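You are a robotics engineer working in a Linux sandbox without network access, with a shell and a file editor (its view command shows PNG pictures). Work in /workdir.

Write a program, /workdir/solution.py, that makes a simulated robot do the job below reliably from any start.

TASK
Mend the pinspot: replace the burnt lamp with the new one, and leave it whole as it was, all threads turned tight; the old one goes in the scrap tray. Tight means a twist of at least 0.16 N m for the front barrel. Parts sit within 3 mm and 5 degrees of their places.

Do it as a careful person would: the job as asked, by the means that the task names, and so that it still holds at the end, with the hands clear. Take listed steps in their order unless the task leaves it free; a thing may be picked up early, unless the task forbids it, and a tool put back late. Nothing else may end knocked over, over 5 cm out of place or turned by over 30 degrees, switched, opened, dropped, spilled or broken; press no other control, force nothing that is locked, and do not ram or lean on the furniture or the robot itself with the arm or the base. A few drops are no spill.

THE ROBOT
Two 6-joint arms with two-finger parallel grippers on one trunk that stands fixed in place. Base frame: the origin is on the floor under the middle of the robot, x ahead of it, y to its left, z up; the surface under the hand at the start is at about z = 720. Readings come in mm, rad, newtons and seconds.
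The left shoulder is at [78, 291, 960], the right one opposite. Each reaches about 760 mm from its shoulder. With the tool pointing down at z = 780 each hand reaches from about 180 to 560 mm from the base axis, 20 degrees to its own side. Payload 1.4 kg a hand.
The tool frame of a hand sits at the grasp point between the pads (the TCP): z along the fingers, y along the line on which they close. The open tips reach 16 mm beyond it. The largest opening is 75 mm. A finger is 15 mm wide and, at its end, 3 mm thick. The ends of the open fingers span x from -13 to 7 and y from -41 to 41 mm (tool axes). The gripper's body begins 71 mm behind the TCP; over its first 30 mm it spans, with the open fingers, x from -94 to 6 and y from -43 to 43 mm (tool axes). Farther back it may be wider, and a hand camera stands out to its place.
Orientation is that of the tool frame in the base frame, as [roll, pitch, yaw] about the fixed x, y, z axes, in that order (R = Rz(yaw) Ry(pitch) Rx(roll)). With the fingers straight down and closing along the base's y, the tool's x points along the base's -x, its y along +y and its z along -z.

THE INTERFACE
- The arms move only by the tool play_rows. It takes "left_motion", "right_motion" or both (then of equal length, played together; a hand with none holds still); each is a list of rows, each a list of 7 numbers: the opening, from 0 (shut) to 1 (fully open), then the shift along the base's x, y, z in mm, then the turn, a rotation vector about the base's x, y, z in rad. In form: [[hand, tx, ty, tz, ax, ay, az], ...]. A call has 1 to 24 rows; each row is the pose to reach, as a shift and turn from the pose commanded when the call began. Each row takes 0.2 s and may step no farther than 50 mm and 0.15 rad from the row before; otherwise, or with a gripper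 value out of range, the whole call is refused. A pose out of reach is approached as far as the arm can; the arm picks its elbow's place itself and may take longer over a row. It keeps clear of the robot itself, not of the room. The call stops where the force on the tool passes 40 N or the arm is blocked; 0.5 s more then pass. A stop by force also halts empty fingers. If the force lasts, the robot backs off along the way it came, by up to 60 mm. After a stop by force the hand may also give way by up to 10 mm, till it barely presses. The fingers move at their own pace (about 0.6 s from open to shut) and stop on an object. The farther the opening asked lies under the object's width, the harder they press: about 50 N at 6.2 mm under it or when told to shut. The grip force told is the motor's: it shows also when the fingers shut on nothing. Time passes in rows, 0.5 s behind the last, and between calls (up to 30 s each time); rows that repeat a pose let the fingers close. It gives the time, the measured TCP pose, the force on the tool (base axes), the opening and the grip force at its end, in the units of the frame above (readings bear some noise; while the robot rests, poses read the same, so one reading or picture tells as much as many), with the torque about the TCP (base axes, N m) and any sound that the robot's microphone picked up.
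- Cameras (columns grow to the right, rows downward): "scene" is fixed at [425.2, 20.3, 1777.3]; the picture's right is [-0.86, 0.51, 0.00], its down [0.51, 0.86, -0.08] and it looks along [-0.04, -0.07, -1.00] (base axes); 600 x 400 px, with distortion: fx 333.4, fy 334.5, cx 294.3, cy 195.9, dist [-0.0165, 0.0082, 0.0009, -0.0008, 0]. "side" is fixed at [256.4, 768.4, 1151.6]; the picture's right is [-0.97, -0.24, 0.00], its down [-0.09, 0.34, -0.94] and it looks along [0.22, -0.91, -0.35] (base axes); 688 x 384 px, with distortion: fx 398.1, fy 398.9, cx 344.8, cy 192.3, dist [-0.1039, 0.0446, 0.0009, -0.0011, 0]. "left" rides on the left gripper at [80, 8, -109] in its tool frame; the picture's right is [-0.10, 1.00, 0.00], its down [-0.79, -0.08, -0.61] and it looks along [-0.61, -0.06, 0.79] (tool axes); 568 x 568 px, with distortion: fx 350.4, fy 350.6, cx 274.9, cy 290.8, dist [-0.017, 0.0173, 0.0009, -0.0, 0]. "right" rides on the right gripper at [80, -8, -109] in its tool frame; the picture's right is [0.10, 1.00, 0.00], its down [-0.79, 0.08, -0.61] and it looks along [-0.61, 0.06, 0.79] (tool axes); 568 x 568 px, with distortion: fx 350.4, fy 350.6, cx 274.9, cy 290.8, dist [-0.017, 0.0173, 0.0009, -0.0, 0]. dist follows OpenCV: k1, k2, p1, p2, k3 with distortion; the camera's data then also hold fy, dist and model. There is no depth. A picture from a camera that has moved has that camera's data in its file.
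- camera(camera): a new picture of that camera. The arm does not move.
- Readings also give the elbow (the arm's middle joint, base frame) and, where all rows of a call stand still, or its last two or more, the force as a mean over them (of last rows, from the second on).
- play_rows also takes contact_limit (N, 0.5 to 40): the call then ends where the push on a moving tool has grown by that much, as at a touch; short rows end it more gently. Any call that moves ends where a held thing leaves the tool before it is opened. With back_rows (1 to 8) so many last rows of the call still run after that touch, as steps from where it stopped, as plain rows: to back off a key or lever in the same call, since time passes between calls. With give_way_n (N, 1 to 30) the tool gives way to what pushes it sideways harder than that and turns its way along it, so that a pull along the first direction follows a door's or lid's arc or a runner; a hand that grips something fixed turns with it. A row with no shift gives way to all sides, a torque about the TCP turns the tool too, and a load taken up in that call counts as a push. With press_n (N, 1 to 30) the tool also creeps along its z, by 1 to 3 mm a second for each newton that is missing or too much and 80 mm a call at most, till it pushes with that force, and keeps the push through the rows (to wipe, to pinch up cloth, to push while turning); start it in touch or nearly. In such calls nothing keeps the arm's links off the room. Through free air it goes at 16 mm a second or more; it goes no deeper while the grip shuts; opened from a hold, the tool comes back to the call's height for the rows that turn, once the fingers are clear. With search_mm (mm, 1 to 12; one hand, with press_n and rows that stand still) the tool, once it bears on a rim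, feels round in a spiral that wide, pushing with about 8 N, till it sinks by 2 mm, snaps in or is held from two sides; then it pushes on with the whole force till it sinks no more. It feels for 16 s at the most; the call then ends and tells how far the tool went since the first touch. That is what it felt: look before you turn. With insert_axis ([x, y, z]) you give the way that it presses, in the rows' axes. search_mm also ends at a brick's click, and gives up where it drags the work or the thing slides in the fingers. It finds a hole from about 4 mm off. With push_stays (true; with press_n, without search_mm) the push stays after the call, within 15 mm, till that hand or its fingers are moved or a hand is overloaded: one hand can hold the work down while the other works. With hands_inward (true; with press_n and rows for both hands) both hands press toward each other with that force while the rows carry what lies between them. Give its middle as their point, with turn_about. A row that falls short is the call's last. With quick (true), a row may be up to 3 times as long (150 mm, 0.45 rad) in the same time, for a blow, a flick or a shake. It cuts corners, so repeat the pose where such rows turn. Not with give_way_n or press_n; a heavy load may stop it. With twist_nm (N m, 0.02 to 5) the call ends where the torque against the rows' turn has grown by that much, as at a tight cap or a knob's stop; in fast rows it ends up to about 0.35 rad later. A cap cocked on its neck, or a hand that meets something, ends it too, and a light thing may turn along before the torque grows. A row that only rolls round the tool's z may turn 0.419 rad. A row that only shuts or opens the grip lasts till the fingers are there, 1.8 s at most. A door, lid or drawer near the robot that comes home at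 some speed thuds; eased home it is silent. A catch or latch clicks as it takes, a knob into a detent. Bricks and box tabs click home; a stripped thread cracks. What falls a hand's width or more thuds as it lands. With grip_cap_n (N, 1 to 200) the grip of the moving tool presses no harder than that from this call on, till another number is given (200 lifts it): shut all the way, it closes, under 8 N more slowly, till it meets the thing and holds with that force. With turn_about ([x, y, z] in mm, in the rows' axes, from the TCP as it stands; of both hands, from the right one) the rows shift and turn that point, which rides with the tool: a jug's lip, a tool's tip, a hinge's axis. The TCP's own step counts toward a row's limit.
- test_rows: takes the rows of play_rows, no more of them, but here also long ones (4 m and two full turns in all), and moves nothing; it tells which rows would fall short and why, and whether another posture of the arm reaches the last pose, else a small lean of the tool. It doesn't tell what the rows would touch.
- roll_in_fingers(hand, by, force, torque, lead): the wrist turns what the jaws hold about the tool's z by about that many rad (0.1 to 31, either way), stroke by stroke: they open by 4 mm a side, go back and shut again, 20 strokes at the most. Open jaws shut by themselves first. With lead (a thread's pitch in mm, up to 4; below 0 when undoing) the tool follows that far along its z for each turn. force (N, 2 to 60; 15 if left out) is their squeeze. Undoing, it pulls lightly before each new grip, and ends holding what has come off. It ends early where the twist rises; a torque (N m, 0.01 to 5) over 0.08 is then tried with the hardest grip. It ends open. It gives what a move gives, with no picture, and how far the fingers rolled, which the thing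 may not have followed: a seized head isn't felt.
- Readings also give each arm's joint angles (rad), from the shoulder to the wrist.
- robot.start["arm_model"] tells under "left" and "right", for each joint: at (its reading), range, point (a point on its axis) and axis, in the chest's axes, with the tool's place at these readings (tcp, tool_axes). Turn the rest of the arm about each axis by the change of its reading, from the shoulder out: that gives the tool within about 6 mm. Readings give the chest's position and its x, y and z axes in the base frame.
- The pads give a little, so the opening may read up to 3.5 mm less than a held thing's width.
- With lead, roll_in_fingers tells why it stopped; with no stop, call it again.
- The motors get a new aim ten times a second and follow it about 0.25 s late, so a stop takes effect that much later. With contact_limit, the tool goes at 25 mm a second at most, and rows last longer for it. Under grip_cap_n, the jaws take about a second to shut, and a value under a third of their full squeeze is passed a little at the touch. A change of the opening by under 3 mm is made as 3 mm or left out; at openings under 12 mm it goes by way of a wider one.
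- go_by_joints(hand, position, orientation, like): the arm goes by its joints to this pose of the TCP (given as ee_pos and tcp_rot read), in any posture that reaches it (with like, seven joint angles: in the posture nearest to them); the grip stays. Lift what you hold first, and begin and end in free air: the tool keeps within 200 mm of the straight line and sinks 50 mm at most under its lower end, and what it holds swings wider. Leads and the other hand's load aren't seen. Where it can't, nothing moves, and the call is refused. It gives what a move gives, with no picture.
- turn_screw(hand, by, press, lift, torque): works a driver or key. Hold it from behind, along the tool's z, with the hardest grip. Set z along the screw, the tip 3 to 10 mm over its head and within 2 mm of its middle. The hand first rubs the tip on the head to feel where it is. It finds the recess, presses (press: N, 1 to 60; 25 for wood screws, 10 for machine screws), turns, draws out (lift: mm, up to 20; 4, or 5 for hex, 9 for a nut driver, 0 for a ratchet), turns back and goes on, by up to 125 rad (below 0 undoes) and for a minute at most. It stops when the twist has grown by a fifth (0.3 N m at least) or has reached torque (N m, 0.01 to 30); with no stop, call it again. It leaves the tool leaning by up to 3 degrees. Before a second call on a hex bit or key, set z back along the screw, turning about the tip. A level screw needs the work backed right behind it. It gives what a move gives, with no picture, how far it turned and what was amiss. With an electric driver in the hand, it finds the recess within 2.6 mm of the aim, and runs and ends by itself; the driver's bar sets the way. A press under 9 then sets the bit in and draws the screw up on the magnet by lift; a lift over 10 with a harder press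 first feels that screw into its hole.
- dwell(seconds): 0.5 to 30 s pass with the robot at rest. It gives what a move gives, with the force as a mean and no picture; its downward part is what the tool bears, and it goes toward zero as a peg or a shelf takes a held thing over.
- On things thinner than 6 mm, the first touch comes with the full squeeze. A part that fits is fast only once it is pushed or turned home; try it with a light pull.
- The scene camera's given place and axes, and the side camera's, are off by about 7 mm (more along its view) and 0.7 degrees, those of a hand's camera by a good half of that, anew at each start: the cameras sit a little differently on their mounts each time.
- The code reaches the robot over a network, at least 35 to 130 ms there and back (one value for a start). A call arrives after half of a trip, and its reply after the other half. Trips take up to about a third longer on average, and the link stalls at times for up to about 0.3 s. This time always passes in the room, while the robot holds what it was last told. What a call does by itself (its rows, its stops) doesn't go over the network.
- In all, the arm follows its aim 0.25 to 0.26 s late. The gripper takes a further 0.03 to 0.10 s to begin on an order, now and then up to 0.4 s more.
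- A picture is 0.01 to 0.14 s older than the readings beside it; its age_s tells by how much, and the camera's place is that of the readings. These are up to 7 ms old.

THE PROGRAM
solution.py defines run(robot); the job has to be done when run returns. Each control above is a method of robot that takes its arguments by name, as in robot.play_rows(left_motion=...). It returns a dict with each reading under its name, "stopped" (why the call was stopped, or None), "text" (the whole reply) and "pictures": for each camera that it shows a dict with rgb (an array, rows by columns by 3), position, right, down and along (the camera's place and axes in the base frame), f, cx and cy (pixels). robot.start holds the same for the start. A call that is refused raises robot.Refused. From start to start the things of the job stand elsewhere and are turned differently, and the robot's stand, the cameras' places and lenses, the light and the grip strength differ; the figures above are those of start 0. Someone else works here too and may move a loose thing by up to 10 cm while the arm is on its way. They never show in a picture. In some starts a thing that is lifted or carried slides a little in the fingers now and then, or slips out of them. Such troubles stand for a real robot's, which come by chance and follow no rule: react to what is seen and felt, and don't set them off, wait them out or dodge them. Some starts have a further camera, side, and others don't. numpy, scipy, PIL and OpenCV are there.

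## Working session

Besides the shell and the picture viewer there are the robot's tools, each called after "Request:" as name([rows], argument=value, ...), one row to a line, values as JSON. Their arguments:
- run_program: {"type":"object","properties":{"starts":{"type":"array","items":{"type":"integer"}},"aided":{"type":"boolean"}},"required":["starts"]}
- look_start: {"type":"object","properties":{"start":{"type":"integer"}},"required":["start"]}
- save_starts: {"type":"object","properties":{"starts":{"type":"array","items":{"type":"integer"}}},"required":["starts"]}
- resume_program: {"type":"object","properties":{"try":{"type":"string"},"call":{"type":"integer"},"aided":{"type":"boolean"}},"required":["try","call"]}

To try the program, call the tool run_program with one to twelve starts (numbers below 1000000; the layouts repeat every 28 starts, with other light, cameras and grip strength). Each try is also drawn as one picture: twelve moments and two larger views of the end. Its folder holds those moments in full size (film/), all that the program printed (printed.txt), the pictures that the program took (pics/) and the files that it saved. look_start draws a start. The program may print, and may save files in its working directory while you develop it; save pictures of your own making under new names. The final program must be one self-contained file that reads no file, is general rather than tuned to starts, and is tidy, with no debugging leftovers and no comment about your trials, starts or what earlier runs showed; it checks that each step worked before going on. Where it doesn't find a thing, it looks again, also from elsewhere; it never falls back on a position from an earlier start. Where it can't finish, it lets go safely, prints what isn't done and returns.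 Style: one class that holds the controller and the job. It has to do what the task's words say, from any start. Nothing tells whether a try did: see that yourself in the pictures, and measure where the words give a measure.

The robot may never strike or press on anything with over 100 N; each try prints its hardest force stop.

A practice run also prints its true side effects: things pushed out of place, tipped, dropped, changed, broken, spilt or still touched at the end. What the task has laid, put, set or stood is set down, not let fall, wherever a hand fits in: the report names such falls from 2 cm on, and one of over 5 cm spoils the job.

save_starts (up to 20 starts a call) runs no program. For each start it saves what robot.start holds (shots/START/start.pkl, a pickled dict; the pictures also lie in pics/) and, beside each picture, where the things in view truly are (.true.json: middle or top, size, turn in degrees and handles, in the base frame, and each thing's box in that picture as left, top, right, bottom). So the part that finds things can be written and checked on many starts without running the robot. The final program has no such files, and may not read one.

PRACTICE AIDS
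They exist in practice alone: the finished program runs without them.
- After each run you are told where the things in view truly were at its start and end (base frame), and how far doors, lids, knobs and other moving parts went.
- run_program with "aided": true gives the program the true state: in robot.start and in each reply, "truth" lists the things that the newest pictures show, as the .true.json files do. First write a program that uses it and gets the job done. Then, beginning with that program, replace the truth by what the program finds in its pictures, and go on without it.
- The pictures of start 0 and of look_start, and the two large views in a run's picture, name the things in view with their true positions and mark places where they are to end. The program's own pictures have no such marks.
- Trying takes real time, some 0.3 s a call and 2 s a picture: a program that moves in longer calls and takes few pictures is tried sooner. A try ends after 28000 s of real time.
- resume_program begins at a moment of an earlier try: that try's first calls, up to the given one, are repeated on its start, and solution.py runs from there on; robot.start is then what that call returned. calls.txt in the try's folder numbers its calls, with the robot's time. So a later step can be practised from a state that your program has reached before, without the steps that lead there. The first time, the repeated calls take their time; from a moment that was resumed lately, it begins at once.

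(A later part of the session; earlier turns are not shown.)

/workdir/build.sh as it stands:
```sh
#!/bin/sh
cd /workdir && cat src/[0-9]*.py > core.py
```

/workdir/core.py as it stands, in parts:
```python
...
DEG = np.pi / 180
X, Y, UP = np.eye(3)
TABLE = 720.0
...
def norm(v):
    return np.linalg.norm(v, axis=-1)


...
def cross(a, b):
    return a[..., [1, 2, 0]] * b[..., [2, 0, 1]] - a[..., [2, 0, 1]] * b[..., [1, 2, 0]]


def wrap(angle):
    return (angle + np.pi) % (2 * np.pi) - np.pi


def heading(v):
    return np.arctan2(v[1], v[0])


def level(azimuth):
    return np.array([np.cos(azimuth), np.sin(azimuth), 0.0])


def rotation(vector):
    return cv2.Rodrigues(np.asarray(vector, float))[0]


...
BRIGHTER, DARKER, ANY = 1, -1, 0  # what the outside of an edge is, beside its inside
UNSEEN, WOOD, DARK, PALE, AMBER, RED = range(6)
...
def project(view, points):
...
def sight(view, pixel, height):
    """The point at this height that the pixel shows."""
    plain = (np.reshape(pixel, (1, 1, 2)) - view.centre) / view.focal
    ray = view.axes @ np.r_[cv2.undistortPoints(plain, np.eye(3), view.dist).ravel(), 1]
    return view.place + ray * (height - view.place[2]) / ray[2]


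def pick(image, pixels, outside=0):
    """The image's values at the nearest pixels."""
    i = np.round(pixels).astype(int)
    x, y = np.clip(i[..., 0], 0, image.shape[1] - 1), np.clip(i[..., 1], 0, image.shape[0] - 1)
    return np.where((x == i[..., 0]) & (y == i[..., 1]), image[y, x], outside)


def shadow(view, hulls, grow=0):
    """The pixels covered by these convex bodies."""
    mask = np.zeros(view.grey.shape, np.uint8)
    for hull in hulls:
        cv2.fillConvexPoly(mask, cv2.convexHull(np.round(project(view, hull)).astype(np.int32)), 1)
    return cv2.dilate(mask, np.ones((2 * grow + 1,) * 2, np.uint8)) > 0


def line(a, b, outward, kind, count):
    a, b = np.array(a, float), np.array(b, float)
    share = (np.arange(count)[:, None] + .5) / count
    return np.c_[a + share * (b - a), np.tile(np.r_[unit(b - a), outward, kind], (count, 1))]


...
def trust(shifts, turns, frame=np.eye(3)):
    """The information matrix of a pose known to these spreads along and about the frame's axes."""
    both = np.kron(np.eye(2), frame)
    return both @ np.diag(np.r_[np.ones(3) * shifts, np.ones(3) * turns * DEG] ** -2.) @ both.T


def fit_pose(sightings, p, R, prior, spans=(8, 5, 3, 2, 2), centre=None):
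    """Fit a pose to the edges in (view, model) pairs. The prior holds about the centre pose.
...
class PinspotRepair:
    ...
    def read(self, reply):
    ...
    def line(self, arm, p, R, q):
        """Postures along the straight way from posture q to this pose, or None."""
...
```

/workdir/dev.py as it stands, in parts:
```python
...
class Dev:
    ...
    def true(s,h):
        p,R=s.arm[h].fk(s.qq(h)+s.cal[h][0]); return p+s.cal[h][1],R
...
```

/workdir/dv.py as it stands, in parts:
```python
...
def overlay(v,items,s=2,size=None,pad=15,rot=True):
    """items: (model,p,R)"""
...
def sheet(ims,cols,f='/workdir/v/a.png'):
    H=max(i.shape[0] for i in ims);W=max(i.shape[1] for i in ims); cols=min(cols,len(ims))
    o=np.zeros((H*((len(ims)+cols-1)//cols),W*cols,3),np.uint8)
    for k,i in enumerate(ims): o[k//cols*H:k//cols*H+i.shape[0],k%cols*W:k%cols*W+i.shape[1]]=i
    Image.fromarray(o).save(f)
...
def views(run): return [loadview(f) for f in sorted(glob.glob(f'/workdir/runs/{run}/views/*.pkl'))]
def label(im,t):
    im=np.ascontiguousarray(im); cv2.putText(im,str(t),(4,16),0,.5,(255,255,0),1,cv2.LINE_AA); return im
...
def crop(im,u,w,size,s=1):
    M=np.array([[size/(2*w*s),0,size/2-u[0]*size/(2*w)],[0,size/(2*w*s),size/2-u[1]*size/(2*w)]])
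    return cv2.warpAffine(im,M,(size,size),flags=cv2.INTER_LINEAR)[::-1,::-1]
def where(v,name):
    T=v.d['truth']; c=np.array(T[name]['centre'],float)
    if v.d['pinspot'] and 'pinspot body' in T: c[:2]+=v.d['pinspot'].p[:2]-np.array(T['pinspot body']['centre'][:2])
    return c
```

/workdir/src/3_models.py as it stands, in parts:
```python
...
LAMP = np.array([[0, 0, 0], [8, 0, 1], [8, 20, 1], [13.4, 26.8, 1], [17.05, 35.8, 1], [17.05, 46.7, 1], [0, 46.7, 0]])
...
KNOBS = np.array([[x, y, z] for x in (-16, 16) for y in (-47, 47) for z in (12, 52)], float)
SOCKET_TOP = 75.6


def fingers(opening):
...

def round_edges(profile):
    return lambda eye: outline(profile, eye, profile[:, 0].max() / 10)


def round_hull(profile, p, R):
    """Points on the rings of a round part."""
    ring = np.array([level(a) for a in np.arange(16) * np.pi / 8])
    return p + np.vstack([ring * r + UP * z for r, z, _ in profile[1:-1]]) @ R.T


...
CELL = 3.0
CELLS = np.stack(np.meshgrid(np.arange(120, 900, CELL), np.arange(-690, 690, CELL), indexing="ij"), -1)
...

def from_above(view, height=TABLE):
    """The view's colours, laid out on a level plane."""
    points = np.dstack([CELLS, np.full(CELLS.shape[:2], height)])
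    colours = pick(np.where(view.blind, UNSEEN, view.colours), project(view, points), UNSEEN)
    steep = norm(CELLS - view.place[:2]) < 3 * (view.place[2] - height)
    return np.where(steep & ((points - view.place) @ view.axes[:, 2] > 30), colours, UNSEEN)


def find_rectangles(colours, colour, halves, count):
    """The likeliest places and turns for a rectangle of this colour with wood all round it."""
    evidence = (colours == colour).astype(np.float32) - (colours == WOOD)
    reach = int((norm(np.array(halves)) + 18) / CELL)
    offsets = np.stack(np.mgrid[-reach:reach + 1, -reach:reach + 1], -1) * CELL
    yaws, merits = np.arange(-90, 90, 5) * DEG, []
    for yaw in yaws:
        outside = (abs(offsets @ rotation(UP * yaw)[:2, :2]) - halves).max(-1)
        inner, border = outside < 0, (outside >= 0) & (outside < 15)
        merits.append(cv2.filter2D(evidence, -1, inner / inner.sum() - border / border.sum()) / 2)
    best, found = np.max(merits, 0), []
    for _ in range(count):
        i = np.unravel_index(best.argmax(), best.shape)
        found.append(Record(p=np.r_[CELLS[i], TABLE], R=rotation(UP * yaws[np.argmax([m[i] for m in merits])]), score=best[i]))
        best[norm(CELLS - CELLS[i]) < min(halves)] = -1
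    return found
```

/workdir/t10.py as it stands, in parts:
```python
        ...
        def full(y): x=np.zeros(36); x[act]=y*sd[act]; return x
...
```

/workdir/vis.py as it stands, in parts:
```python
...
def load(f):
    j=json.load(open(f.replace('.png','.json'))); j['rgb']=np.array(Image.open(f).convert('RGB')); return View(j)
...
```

View /workdir/v/a.png

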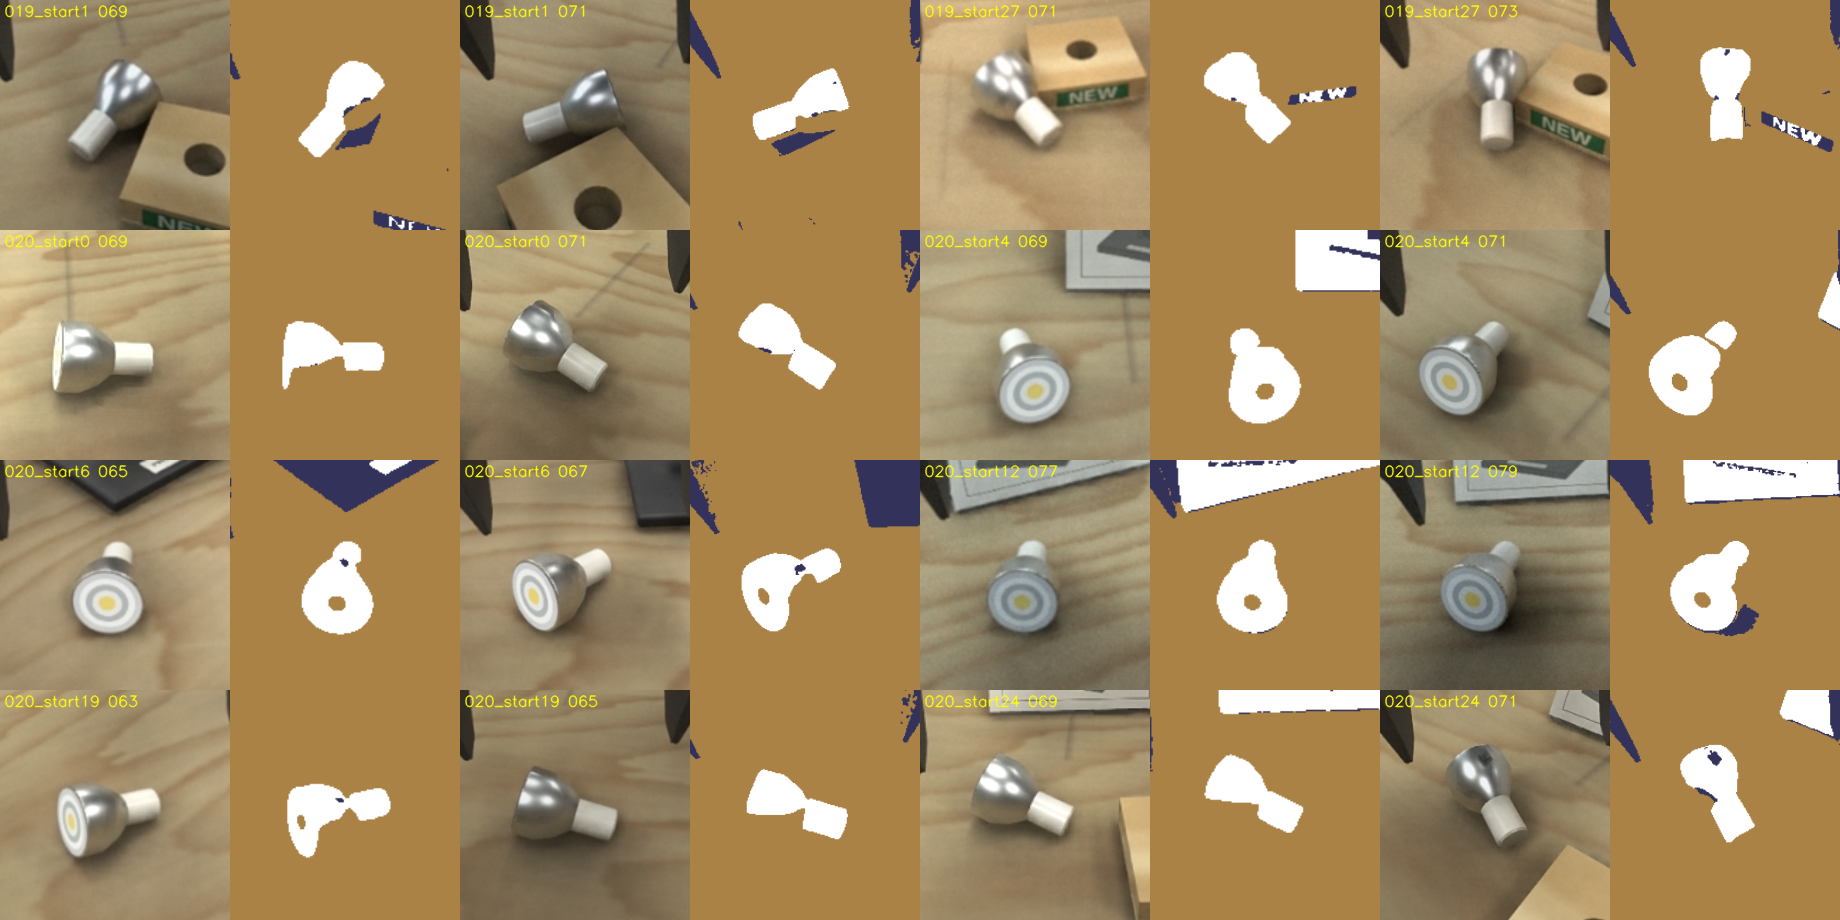

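```bash
cd /workdir; cat > t18.py <<'E'
from dv import *
ims=[]
for run in ['019_start1','019_start27','020_start0','020_start4','020_start6','020_start12','020_start19','020_start24']:
  V=views(run); n=0
  for v in V[-2:]+V[-5:-9:-1]:
    c=where(v,'lamp block'); u=project(v,c); w=70*350/norm(c-v.place)
    if (u>30).all() and (u<540).all() and n<4: ims+=[label(crop(v.rgb,u,w,230),run+' '+v.name)]; n+=1
  ims+=[np.zeros((230,230,3),np.uint8)]*(4-n)
sheet(ims,8)
for s in range(28):
    T={t['name']:t for f in glob.glob(f'shots/{s}/pics/*scene.true.json') for t in (lambda j:j if isinstance(j,list) else j.get('things',j))(json.load(open(f))) if 'centre' in t}
    if T: print(s,*[f"{n.split()[-1]} {T[n]['centre'][:2]} {T[n]['yaw']}" for n in('pinspot body','new lamp','lamp block','scrap tray','pinspot leaflet') if n in T])
E
python t18.py; ls shots/0 shots/0/pics
```

```text
0 body [405.0, 30.0] -90.0 lamp [422.0, 278.0] -62.0 block [326.0, 314.0] -77.0 tray [408.0, -300.0] -52.0
1 body [455.0, -20.0] -90.0 lamp [438.0, 264.0] 97.0 block [398.0, 225.0] -118.0 tray [390.0, -321.0] -61.0 leaflet [679.0, -52.0] -94.0
2 body [455.0, -20.0] -90.0 lamp [523.0, 154.0] 116.0 block [383.0, 156.0] -62.0 tray [459.0, -298.0] -62.0
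3 body [455.0, -20.0] -90.0 lamp [574.0, 183.0] -162.0 block [490.0, 154.0] -90.0 tray [347.0, -197.0] -93.0
4 body [355.0, 30.0] -90.0 lamp [411.0, 350.0] 86.0 block [280.0, 180.0] -79.0 tray [283.0, -200.0] -95.0 leaflet [577.0, 121.0] -90.0
5 body [505.0, 30.0] -90.0 lamp [447.0, 225.0] 120.0 block [516.0, 350.0] -121.0 tray [445.0, -190.0] -113.0
6 body [505.0, -70.0] -90.0 lamp [396.0, 46.0] -113.0 block [477.0, 256.0] -90.0 tray [452.0, -355.0] -91.0
7 body [505.0, 30.0] -90.0 lamp [495.0, 205.0] -145.0 block [517.0, 294.0] -99.0 tray [400.0, -177.0] -86.0
8 body [455.0, 30.0] -90.0 lamp [618.0, 90.0] -52.0 block [595.0, 304.0] -106.0 tray [460.0, -256.0] -82.0
9 body [355.0, 30.0] -90.0 lamp [497.0, 179.0] -151.0 block [378.0, 349.0] -110.0 tray [326.0, -274.0] -113.0 leaflet [579.0, -105.0] -82.0
10 body [405.0, 30.0] -90.0 lamp [535.0, 275.0] -20.0 block [436.0, 294.0] -117.0 tray [477.0, -284.0] -80.0
11 body [505.0, -70.0] -90.0 lamp [455.0, 43.0] -106.0 block [504.0, 214.0] -99.0 tray [441.0, -392.0] -61.0
12 body [505.0, 30.0] -90.0 lamp [619.0, 159.0] -23.0 block [513.0, 312.0] -102.0 tray [525.0, -307.0] -82.0
13 body [505.0, -70.0] -90.0 lamp [377.0, 82.0] -5.0 tray [450.0, -357.0] -88.0
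14 body [405.0, 30.0] -90.0 lamp [407.0, 350.0] 129.0 block [330.0, 243.0] -114.0 tray [347.0, -256.0] -100.0 leaflet [683.0, -55.0] -95.0
15 body [505.0, 30.0] -90.0 lamp [525.0, 167.0] 132.0 tray [471.0, -205.0] -105.0
16 body [455.0, -20.0] -90.0 lamp [509.0, 201.0] 162.0 block [422.0, 317.0] -90.0 tray [500.0, -230.0] -123.0
17 body [505.0, 30.0] -90.0 lamp [584.0, 153.0] -142.0 block [513.0, 337.0] -72.0 tray [506.0, -167.0] -105.0
18 body [505.0, 30.0] -90.0 lamp [458.0, 191.0] -177.0 block [582.0, 352.0] -119.0 tray [481.0, -217.0] -99.0
19 body [505.0, -120.0] -90.0 lamp [439.0, 115.0] -162.0 tray [448.0, -441.0] -113.0
20 body [455.0, 80.0] -90.0 lamp [492.0, 310.0] 117.0 block [490.0, 412.0] -87.0 tray [397.0, -220.0] -98.0 leaflet [673.0, 157.0] -95.0
21 body [505.0, 30.0] -90.0 lamp [406.0, 195.0] -162.0 tray [467.0, -158.0] -114.0
22 body [455.0, 30.0] -90.0 lamp [303.0, 311.0] -118.0 block [404.0, 207.0] -101.0 tray [517.0, -248.0] -85.0
23 body [505.0, 30.0] -90.0 lamp [363.0, 112.0] 174.0 block [478.0, 349.0] -78.0 tray [459.0, -229.0] -129.0
24 body [405.0, 80.0] -90.0 lamp [411.0, 362.0] -139.0 block [387.0, 281.0] -83.0 tray [453.0, -183.0] -83.0 leaflet [617.0, 201.0] -85.0
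25 body [405.0, 130.0] -90.0 lamp [508.0, 222.0] 129.0 block [412.0, 415.0] -87.0 tray [307.0, -166.0] -77.0
26 body [455.0, 30.0] -90.0 lamp [409.0, 187.0] -151.0 block [626.0, 285.0] -118.0 tray [437.0, -250.0] -93.0
27 body [505.0, 30.0] -90.0 lamp [397.0, 363.0] -167.0 block [439.0, 334.0] -76.0
shots/0:
pics
start.pkl

shots/0/pics:
000_left.json
000_left.png
000_left.true.json
000_right.json
000_right.png
000_right.true.json
000_scene.json
000_scene.png
000_scene.true.json
000_side.json
000_side.png
000_side.true.json
```

View /workdir/v/a.png

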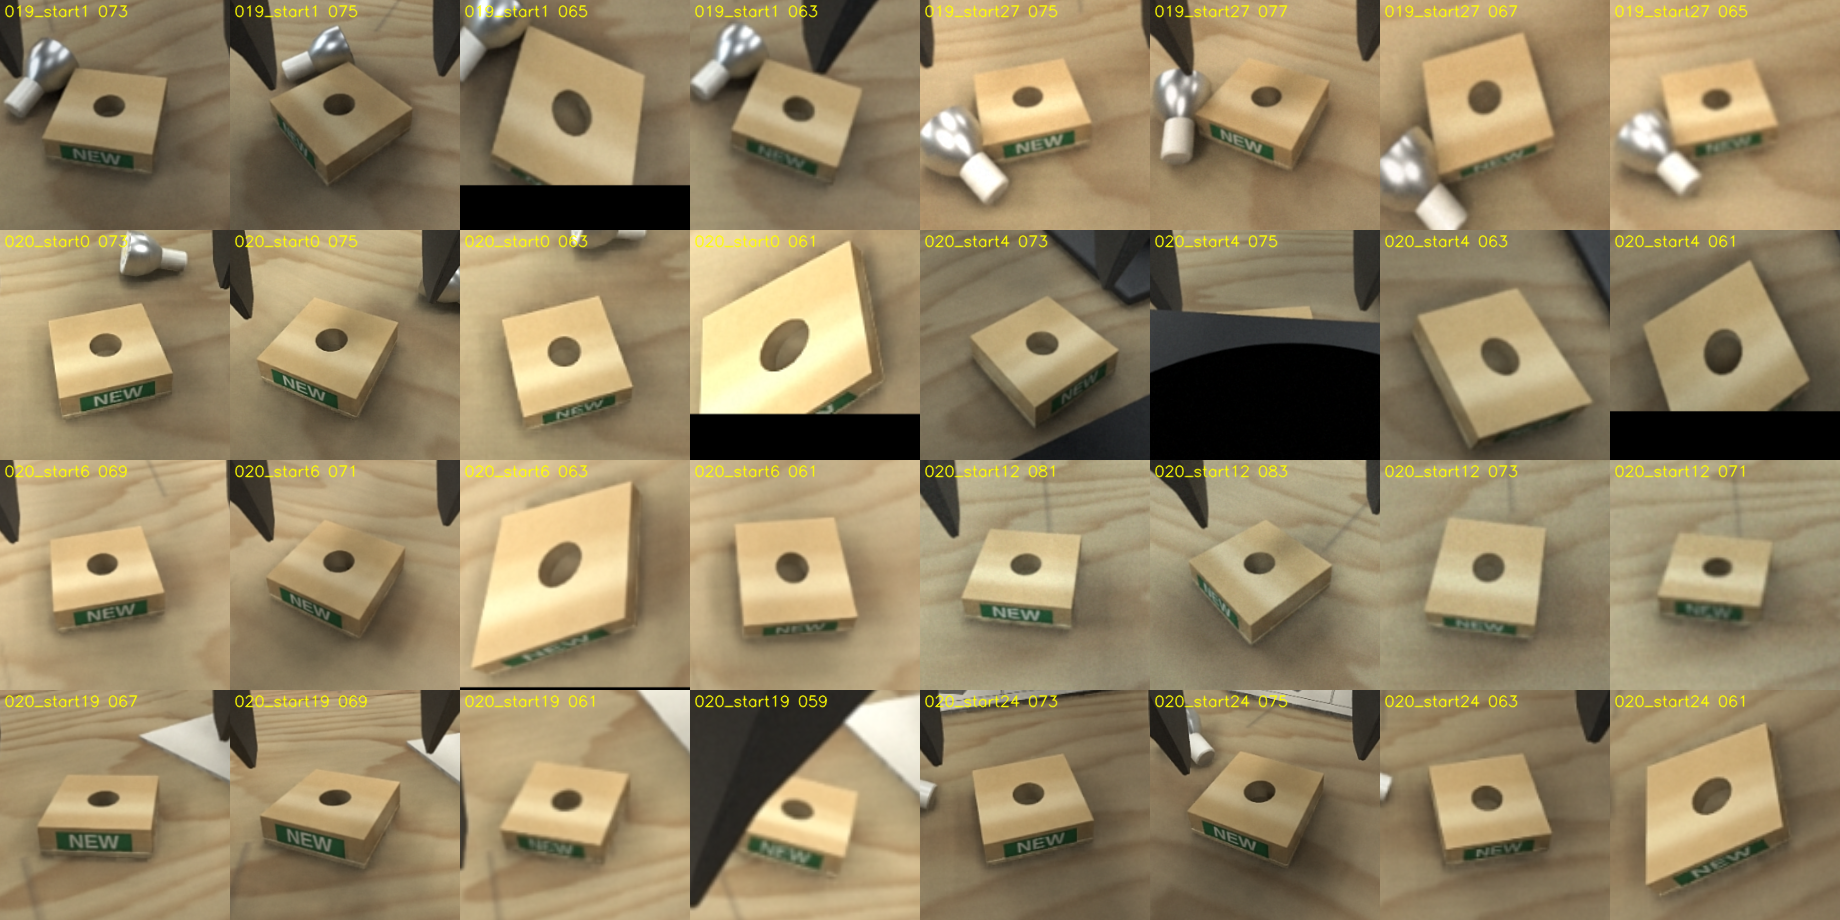

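```bash
cd /workdir; python - <<'E'
s=open('src/3_models.py').read()
s=s.replace('''def round_edges(profile):''','''def block_edges(eye):
    """The top of the lamp's block, and the hole in it."""
    rows = [line(30 * (out - cross(UP, out)), 30 * (out + cross(UP, out)), out, DARKER, 14) for out in (X, Y, -X, -Y)]
    rows += [line(9 * out - cross(UP, out), 9 * out + cross(UP, out), out, BRIGHTER, 1) for out in RING]
    return np.vstack(rows) + np.r_[0, 0, 18, np.zeros(7)]


def round_edges(profile):''')
s=s.replace('''    ring = np.array([level(a) for a in np.arange(16) * np.pi / 8])
    return p + np.vstack([ring * r + UP * z for r, z, _ in profile[1:-1]]) @ R.T
''','''    return p + np.vstack([RING * r + UP * z for r, z, _ in profile[1:-1]]) @ R.T


def round_pieces(profile, p, R):
    """A round part as convex pieces."""
    points = round_hull(profile, p, R)
    return [points[i:i + 2 * len(RING)] for i in range(0, len(points) - len(RING), len(RING))]
''')
s=s.replace('''SOCKET_TOP = 75.6
''','''SOCKET_TOP = 75.6
RING = np.array([level(angle) for angle in np.arange(24) * np.pi / 12])
''')
a=s.index('def from_above'); b=s.index('def find_rectangles')
s=s[:a]+'''def from_above(view, height=TABLE, image=None):
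    """The view's colours, or another image of it, laid out on a level plane."""
    points = np.dstack([CELLS, np.full(CELLS.shape[:2], height)])
    laid = pick(np.where(view.blind, UNSEEN, view.colours if image is None else image), project(view, points), UNSEEN)
    steep = norm(CELLS - view.place[:2]) < 3 * (view.place[2] - height)
    return np.where(steep & ((points - view.place) @ view.axes[:, 2] > 30), laid, UNSEEN)


def ring_mean(values, inner, outer):
    """For each cell, the mean of the values between two distances from it."""
    reach = int(outer / CELL)
    distance = np.hypot(*np.mgrid[-reach:reach + 1, -reach:reach + 1]) * CELL
    ring = (distance >= inner) & (distance <= outer)
    return cv2.filter2D(values.astype(np.float32), -1, ring / ring.sum())


def peaks(merit, least, count, apart):
    """The best cells of a map that lie this far apart."""
    merit = merit.copy()
    for _ in range(count):
        i = np.unravel_index(merit.argmax(), merit.shape)
        if merit[i] > least:
            yield i
        merit[norm(CELLS - CELLS[i]) < apart] = least


'''+s[b:]
a=s.index('    best, found = np.max(merits')
s=s[:a]+'''    best, turns = np.max(merits, 0), yaws[np.argmax(merits, 0)]
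    return [Record(p=np.r_[CELLS[i], TABLE], R=rotation(UP * turns[i]), score=best[i]) for i in peaks(best, .3, count, min(halves))]


def find_block(view):
    """The lamp's block is as brown as the table: it is told by its dark hole and its edges."""
    grey = from_above(view, TABLE + 18, view.grey)
    seen, light = ring_mean(grey > 0, 0, 26) > .9, np.log(grey + 10)
    fits = [fit_pose([(view, block_edges)], np.r_[CELLS[i], TABLE], rotation(UP * yaw * DEG), trust([4, 4, 1.5], [.5, .5, 10]), (5, 3, 2))
            for i in peaks(seen * (ring_mean(light, 12, 26) - ring_mean(light, 0, 7)) * (ring_mean(from_above(view, TABLE + 18) == WOOD, 0, 26) > .8), .25, 2, 30)
            for yaw in range(0, 90, 15)]
    return max((fit for fit in fits if fit.score > .6 and fit.count > 40), key=lambda fit: fit.score, default=None)


def match_shadow(view, evidence, hulls, reach):
    """How well the bodies' shadow covers a patch of evidence, and at which shift of up to so many pixels."""
    inner = shadow(view, hulls)
    if inner.sum() < 50:
        return -1.0, np.zeros(2)
    grow = int(2 + np.sqrt(inner.sum()) / 10)
    outer = cv2.dilate(inner.astype(np.uint8), np.ones((2 * grow + 1,) * 2, np.uint8))
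    x, y, w, h = cv2.boundingRect(outer)
    inner, border = inner[y:y + h, x:x + w], ((outer > 0) & ~inner)[y:y + h, x:x + w]
    patch = np.pad(evidence, reach)[y:y + h + 2 * reach, x:x + w + 2 * reach]
    merits = cv2.matchTemplate(patch, np.float32(inner / inner.sum() - border / max(border.sum(), 1)), cv2.TM_CCORR) / 2
    _, merit, _, at = cv2.minMaxLoc(merits)
    return merit, np.array(at) - reach


def resting_poses(part):
    """The ways in which a round part rests on the table, its middle over the origin."""
    for tilt, count in ((0, 1), (180, 1), (part.lying, 18)):
        for yaw in np.arange(count) * 2 * np.pi / count:
            R = rotation(UP * yaw) @ rotation(Y * tilt * DEG)
            middle = R[:, 2] * part.profile[-1, 1] / 2
            yield np.r_[-middle[:2], TABLE - round_hull(part.profile, 0, R)[:, 2].min()], R


def fit_resting(views, part, p, R, doubt=6):
    """Fit the pose of a part that stands or lies on the table."""
    frame = rotation(UP * heading(R[:, 2]))
    fit = fit_pose([(view, round_edges(part.profile)) for view in views], p, R, trust([doubt, doubt, 1], [.3, .3, 12], frame), (6, 4, 3, 2, 2))
    fit.standing = fit.R[2, 2] > .95
    return fit


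def find_round(view, part, where):
    """Search these cells of the table for a round part, standing or lying: first by colour, then by its edges."""
    radius, length = part.profile[:, :2].max(0)
    evidence = np.float32(np.isin(view.colours, part.colours)) - (view.colours == WOOD)
    evidence[view.blind] = 0
    laid = from_above(view, TABLE + radius, evidence)
    found = []
    for i in peaks(where * (ring_mean(laid, 0, radius) - ring_mean(laid, .7 * length, .7 * length + 12)), .6, 3, length):
        guesses = []
        for p, R in resting_poses(part):
            middle = p + R[:, 2] * length / 2
            pixel = project(view, np.r_[CELLS[i], TABLE + radius])
            p = p + sight(view, pixel, middle[2]) - middle
            merit, shift = match_shadow(view, evidence, round_pieces(part.profile, p, R), int(length / 3 * view.focal[0] / norm(p - view.place)))
            guesses.append((merit, p + sight(view, pixel + shift, middle[2]) - sight(view, pixel, middle[2]), R))
        for merit, p, R in sorted(guesses, key=lambda guess: -guess[0])[:4]:
            if merit > .4:
                fit = fit_resting([view], part, p, R)
                fit.merit = match_shadow(view, evidence, round_pieces(part.profile, fit.p, fit.R), 0)[0]
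                found.append(fit)
    return max((fit for fit in found if fit.merit > .4 and fit.score > .4), key=lambda fit: fit.merit + fit.score, default=None)
'''
open('src/3_models.py','w').write(s)
E
./build.sh
cat > t19.py <<'E'
from dv import *
import time
lamp=Record(profile=LAMP,colours=(PALE,DARK),lying=75.5)
ims=[]
for run in ['019_start1','019_start27','020_start0','020_start4','020_start6','020_start12','020_start19','020_start24']:
  V=views(run)
  for v in V[-8:]:
    t=time.time(); f=find_round(v,lamp,1); t1=time.time(); b=find_block(v); t2=time.time()
    c=where(v,'new lamp'); u=project(v,c); T=v.d['truth']['new lamp']; cb=where(v,'lamp block'); ub=project(v,cb)
    s=f"{run} {v.name} u{np.round(u)} d{norm(c-v.place):.0f} "
    if f: s+=f"err {f.p+f.R[:,2]*23.35-c} yaw {wrap(heading(f.R[:,2])-T['yaw']*DEG)/DEG:.0f} tilt {np.arccos(f.R[2,2])/DEG:.0f} s{f.score:.2f} m{f.merit:.2f}"
    s=s.ljust(110)+f" | {np.round(ub)} "
    if b: s+=f"{b.p-cb} {wrap(4*(heading(b.R[:,0])-v.d['truth']['lamp block']['yaw']*DEG))/4/DEG:.0f} s{b.score:.2f}"
    print(s,f"{t1-t:.1f} {t2-t1:.1f}")
    if f and v in V[-4:-2]: ims.append(label(overlay(v,[(round_edges(LAMP),f.p,f.R)],size=300),run+' '+v.name))
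sheet(ims,6)
E
sed -i 's/v in V\[-4:-2\]/v.name in [w.name for w in V[-4:-2]]/' t19.py; python t19.py
```

```text
019_start1 061 u[423. 181.] d392 err [0.34 3.08 0.29] yaw -145 tilt 76 s0.64 m0.60                             | [379. 154.] [-0.66  3.79 -8.35] -0 s0.96 0.5 0.2
019_start1 063 u[232. 261.] d418 err [-2.15  3.87  0.16] yaw -145 tilt 75 s0.58 m0.59                          | [192. 233.] [-2.79  5.24 -9.04] -0 s0.88 0.4 0.2
019_start1 065 u[239. 100.] d325 err [-0.43  1.9   0.04] yaw -146 tilt 75 s0.72 m0.60                          | [179.  46.] [-0.94  3.25 -9.13] -0 s0.99 0.4 0.2
019_start1 067 u[508. -30.] d348                                                                               | [447. -92.]  0.5 0.1
019_start1 069 u[288. 217.] d258 err [ 0.4   2.5  -0.35] yaw -145 tilt 76 s0.69 m0.58                          | [219. 178.] [-0.42  3.76 -9.44] -0 s0.96 0.5 0.2
019_start1 071 u[286. 209.] d200 err [-0.66  1.07  0.17] yaw -147 tilt 75 s0.42 m0.55                          | [259. 111.] [-0.92  2.71 -9.65] -0 s0.85 0.4 0.2
019_start1 073 u[345. 238.] d281                                                                               | [284. 210.] [-1.13  2.99 -9.02] -0 s0.94 0.4 0.2
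019_start1 075 u[315. 273.] d240 err [-1.28  0.29  0.3 ] yaw -149 tilt 76 s0.47 m0.50                          | [287. 214.] [-1.35  2.37 -9.32] -0 s0.91 0.3 0.2
019_start27 063 u[529. 124.] d407                                                                              | [486. 172.] [ 7.47  2.4  -8.9 ] -2 s0.95 0.5 0.2
019_start27 065 u[311. 237.] d399 err [6.09 5.86 0.49] yaw -149 tilt 76 s0.61 m0.70                            | [286. 263.] [ 3.88  4.21 -8.96] -2 s0.84 0.4 0.2
019_start27 067 u[347.  53.] d321                                                                              | [310. 114.] [ 6.19  4.32 -9.45] -2 s0.85 0.4 0.2
019_start27 069 u[ 712. -175.] d387                                                                            | [601. -36.]  0.5 0.1
019_start27 071 u[291. 215.] d260 err [ 7.28  6.9  -0.18] yaw -148 tilt 76 s0.67 m0.70                         | [252. 248.] [ 5.46  5.17 -9.88] -2 s0.91 0.5 0.2
019_start27 073 u[292. 207.] d199                                                                              | [206. 217.] [  6.15   3.99 -10.73] -2 s0.77 0.5 0.2
019_start27 075 u[335. 162.] d230 err [ 8.59  5.57 -0.54] yaw -148 tilt 76 s0.70 m0.73                         | [287. 211.] [ 6.19  3.37 -9.59] -2 s0.88 0.4 0.2
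019_start27 077 u[391. 190.] d198                                                                              | [296. 208.] [  6.67   3.57 -10.67] -2 s0.74 0.4 0.2
020_start0 061 u[445. 171.] d390 err [-1.11  4.31 -0.78] yaw 153 tilt 75 s0.81 m0.68                           | [498.  40.] [-0.71  3.71 -8.84] -0 s0.94 0.4 0.2
020_start0 063 u[244. 252.] d413 err [-11.44   7.13  -0.93] yaw 151 tilt 76 s0.71 m0.65                        | [271. 173.] [ -8.35   6.08 -10.44] -0 s0.94 0.4 0.2
020_start0 065 u[260.  94.] d322 err [-6.25  6.53 -0.56] yaw 153 tilt 75 s0.73 m0.69                           | [300. -91.]  0.5 0.2
020_start0 067 u[539. -52.] d351 err [ 186.16 -377.56    9.46] yaw 109 tilt 180 s0.49 m0.47                    | [ 701. -422.]  0.5 0.1
020_start0 069 u[292. 212.] d258 err [-6.65  5.91 -1.41] yaw 152 tilt 75 s0.78 m0.66                           | [343.  54.] [ -4.96   4.98 -10.38] -0 s0.95 0.5 0.2
020_start0 071 u[291. 208.] d202 err [-6.3   3.88 -2.3 ] yaw 152 tilt 76 s0.77 m0.69                           | [489.  88.] [-5.91  3.62 -9.38] -0 s0.98 0.3 0.2
020_start0 073 u[250. 289.] d330 err [-10.72   5.77  -1.44] yaw 151 tilt 75 s0.81 m0.53                        | [288. 209.] [ -7.04   4.74 -10.91] -0 s0.95 0.4 0.2
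020_start0 075 u[158. 277.] d252                                                                               | [288. 212.] [ -7.28   3.3  -10.2 ] -0 s0.90 0.2 0.2
020_start4 061 u[528. 141.] d412 err [-7.59  3.84 -1.31] yaw 115 tilt 75 s0.66 m0.84                           | [311.  44.] [-4.83  0.84 -8.73] 1 s0.95 0.4 0.2
020_start4 063 u[311. 240.] d405 err [-12.79   3.71  -1.2 ] yaw 115 tilt 75 s0.71 m0.82                        | [123. 131.] [ -8.84   2.43 -11.09] 1 s0.91 0.4 0.2
020_start4 065 u[350.  59.] d322 err [-10.09   4.55  -0.36] yaw 114 tilt 75 s0.72 m0.78                        | [  17. -230.]  0.4 0.1
020_start4 067 u[ 717. -154.] d389                                                                             | [ 364. -454.]  0.4 0.1
020_start4 069 u[288. 214.] d259 err [-11.43   4.61  -1.64] yaw 113 tilt 75 s0.62 m0.83                        | [-145.  -71.]  0.5 0.1
020_start4 071 u[295. 206.] d201 err [-10.16   2.78  -1.95] yaw 115 tilt 75 s0.65 m0.80                        | [ -193. -3020.]  0.4 0.1
020_start4 073 u[507. 247.] d342 err [-16.34   2.57  -1.13] yaw 134 tilt 76 s0.48 m0.76                        | [246. 202.] [ -7.39  -0.98 -10.42] 1 s0.91 0.5 0.2
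020_start4 075 u[445. 334.] d364                                                                               | [289. 213.]  0.2 0.1
020_start6 057 u[201. 225.] d382 err [-0.11  5.6  -1.16] yaw -114 tilt 75 s0.62 m0.81                          | [408. 229.] [ 2.09  4.54 -8.73] -1 s0.90 0.5 0.2
020_start6 059 u[ 29. 250.] d485 err [-6.9  12.64 -0.72] yaw -110 tilt 75 s0.48 m0.82                          | [225. 286.] [-2.65  8.71 -9.44] -1 s0.91 0.5 0.2
020_start6 061 u[-59.  86.] d409 err [123.25 -32.99  -0.57] yaw 103 tilt 75 s0.53 m0.80                        | [229. 157.] [  0.89   7.38 -10.37] -1 s0.94 0.4 0.2
020_start6 063 u[173.  45.] d322                                                                               | [465.  66.] [ 2.89  3.25 -9.29] -1 s0.93 0.5 0.2
020_start6 065 u[288. 216.] d257 err [ 1.2   0.29 -1.97] yaw -113 tilt 75 s0.63 m0.85                          | [680.  90.]  0.4 0.2
020_start6 067 u[289. 205.] d202 err [-1.11  2.03 -1.07] yaw -112 tilt 75 s0.73 m0.75                          | [568. 265.]  0.5 0.2
020_start6 069 u[-81. 189.] d308                                                                               | [285. 215.] [  3.02   6.29 -10.82] -1 s0.99 0.5 0.2
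020_start6 071 u[-779. -701.] d198                                                                             | [289. 206.] [ 1.06  4.02 -9.93] -1 s0.78 0.3 0.2
020_start12 069 u[341. 307.] d508                                                                              | [459. 221.] [ 0.5   1.92 -8.64] -0 s0.94 0.4 0.2
020_start12 071 u[175. 349.] d576                                                                              | [269. 298.] [-3.24  4.44 -9.54] -1 s0.89 0.4 0.2
020_start12 073 u[169. 264.] d444 err [-9.86  4.97 10.33] yaw -18 tilt 180 s0.52 m0.52                         | [290. 170.] [-0.    3.09 -9.69] -1 s0.96 0.5 0.2
020_start12 075 u[366. 226.] d399 err [0.44 0.25 0.07] yaw 178 tilt 76 s0.64 m0.75                             | [547.  72.]  0.5 0.2
020_start12 077 u[290. 211.] d262 err [ 1.93  2.77 -1.22] yaw -178 tilt 76 s0.61 m0.84                         | [ 600. -110.]  0.5 0.1
020_start12 079 u[286. 205.] d200 err [ 1.58  0.97 -0.9 ] yaw 180 tilt 75 s0.64 m0.68                          | [ 838. -128.]  0.5 0.1
020_start12 081 u[136. 312.] d370                                                                              | [287. 219.] [ 0.87  4.53 -9.99] -0 s0.95 0.4 0.2
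020_start12 083 u[-53. 208.] d263                                                                              | [290. 201.] [ -0.29   3.14 -10.23] -1 s0.82 0.3 0.2
020_start19 055 u[292. 235.] d387 err [-2.56  3.69 -0.99] yaw -108 tilt 75 s0.74 m0.69                         | [322. 350.] [-6.23  6.46 -8.71] 0 s0.94 0.5 0.2
020_start19 057 u[115. 273.] d466 err [-9.51  6.8  -1.  ] yaw -104 tilt 76 s0.62 m0.70                         | [156. 370.]  0.5 0.2
020_start19 059 u[ 76. 132.] d372 err [-7.37  7.2  -1.29] yaw -109 tilt 76 s0.61 m0.74                         | [152. 306.]  0.4 0.2
020_start19 061 u[301.  71.] d318 err [-2.64  3.14 -0.82] yaw -108 tilt 75 s0.80 m0.70                         | [331. 279.] [-4.74  4.38 -9.07] -0 s0.96 0.5 0.2
020_start19 063 u[288. 217.] d258 err [-2.69  1.76 -2.08] yaw -107 tilt 75 s0.77 m0.70                         | [362. 338.] [-6.14  4.93 -9.34] -0 s0.93 0.4 0.2
020_start19 065 u[291. 207.] d201 err [-4.03  2.33 -1.66] yaw -108 tilt 75 s0.68 m0.66                         | [230. 356.] [-7.73  3.83 -9.33] -0 s0.88 0.5 0.2
020_start19 067 u[-336. -960.] d136                                                                            | [289. 211.] [ -3.23   7.34 -10.57] 0 s0.97 0.3 0.2
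020_start19 069 u[ 3584. -3020.] d119                                                                          | [290. 209.] [ -4.55   5.17 -10.11] 0 s0.91 0.3 0.2
020_start24 061 u[539. 123.] d409                                                                              | [440. 124.] [ 1.28  2.94 -8.7 ] -1 s0.97 0.4 0.2
020_start24 063 u[310. 237.] d398 err [-0.08  3.99 -0.14] yaw -148 tilt 75 s0.83 m0.68                         | [236. 221.] [-1.44  4.9  -9.69] -1 s0.95 0.3 0.2
020_start24 065 u[358.  40.] d323 err [393.12 338.54   0.62] yaw 142 tilt 75 s0.43 m0.44                       | [244.  10.]  0.3 0.1
020_start24 067 u[ 724. -184.] d392                                                                            | [ 554. -175.]  0.3 0.1
020_start24 069 u[285. 218.] d261 err [ 1.39  3.78 -0.22] yaw -149 tilt 75 s0.72 m0.69                         | [167. 183.] [  0.78   5.03 -10.29] -0 s0.90 0.4 0.2
020_start24 071 u[287. 202.] d200 err [ 1.78  3.38 -0.44] yaw -149 tilt 76 s0.66 m0.74                         | [185.  53.] [  0.88   4.72 -10.7 ] -1 s0.89 0.4 0.2
020_start24 073 u[397. 221.] d282 err [2.01 2.06 0.14] yaw -149 tilt 76 s0.78 m0.67                            | [286. 208.] [ 1.01  3.06 -9.68] -1 s0.94 0.3 0.2
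020_start24 075 u[361. 276.] d257                                                                              | [284. 209.] [ 0.67  3.35 -9.43] -1 s0.94 0.3 0.2
```

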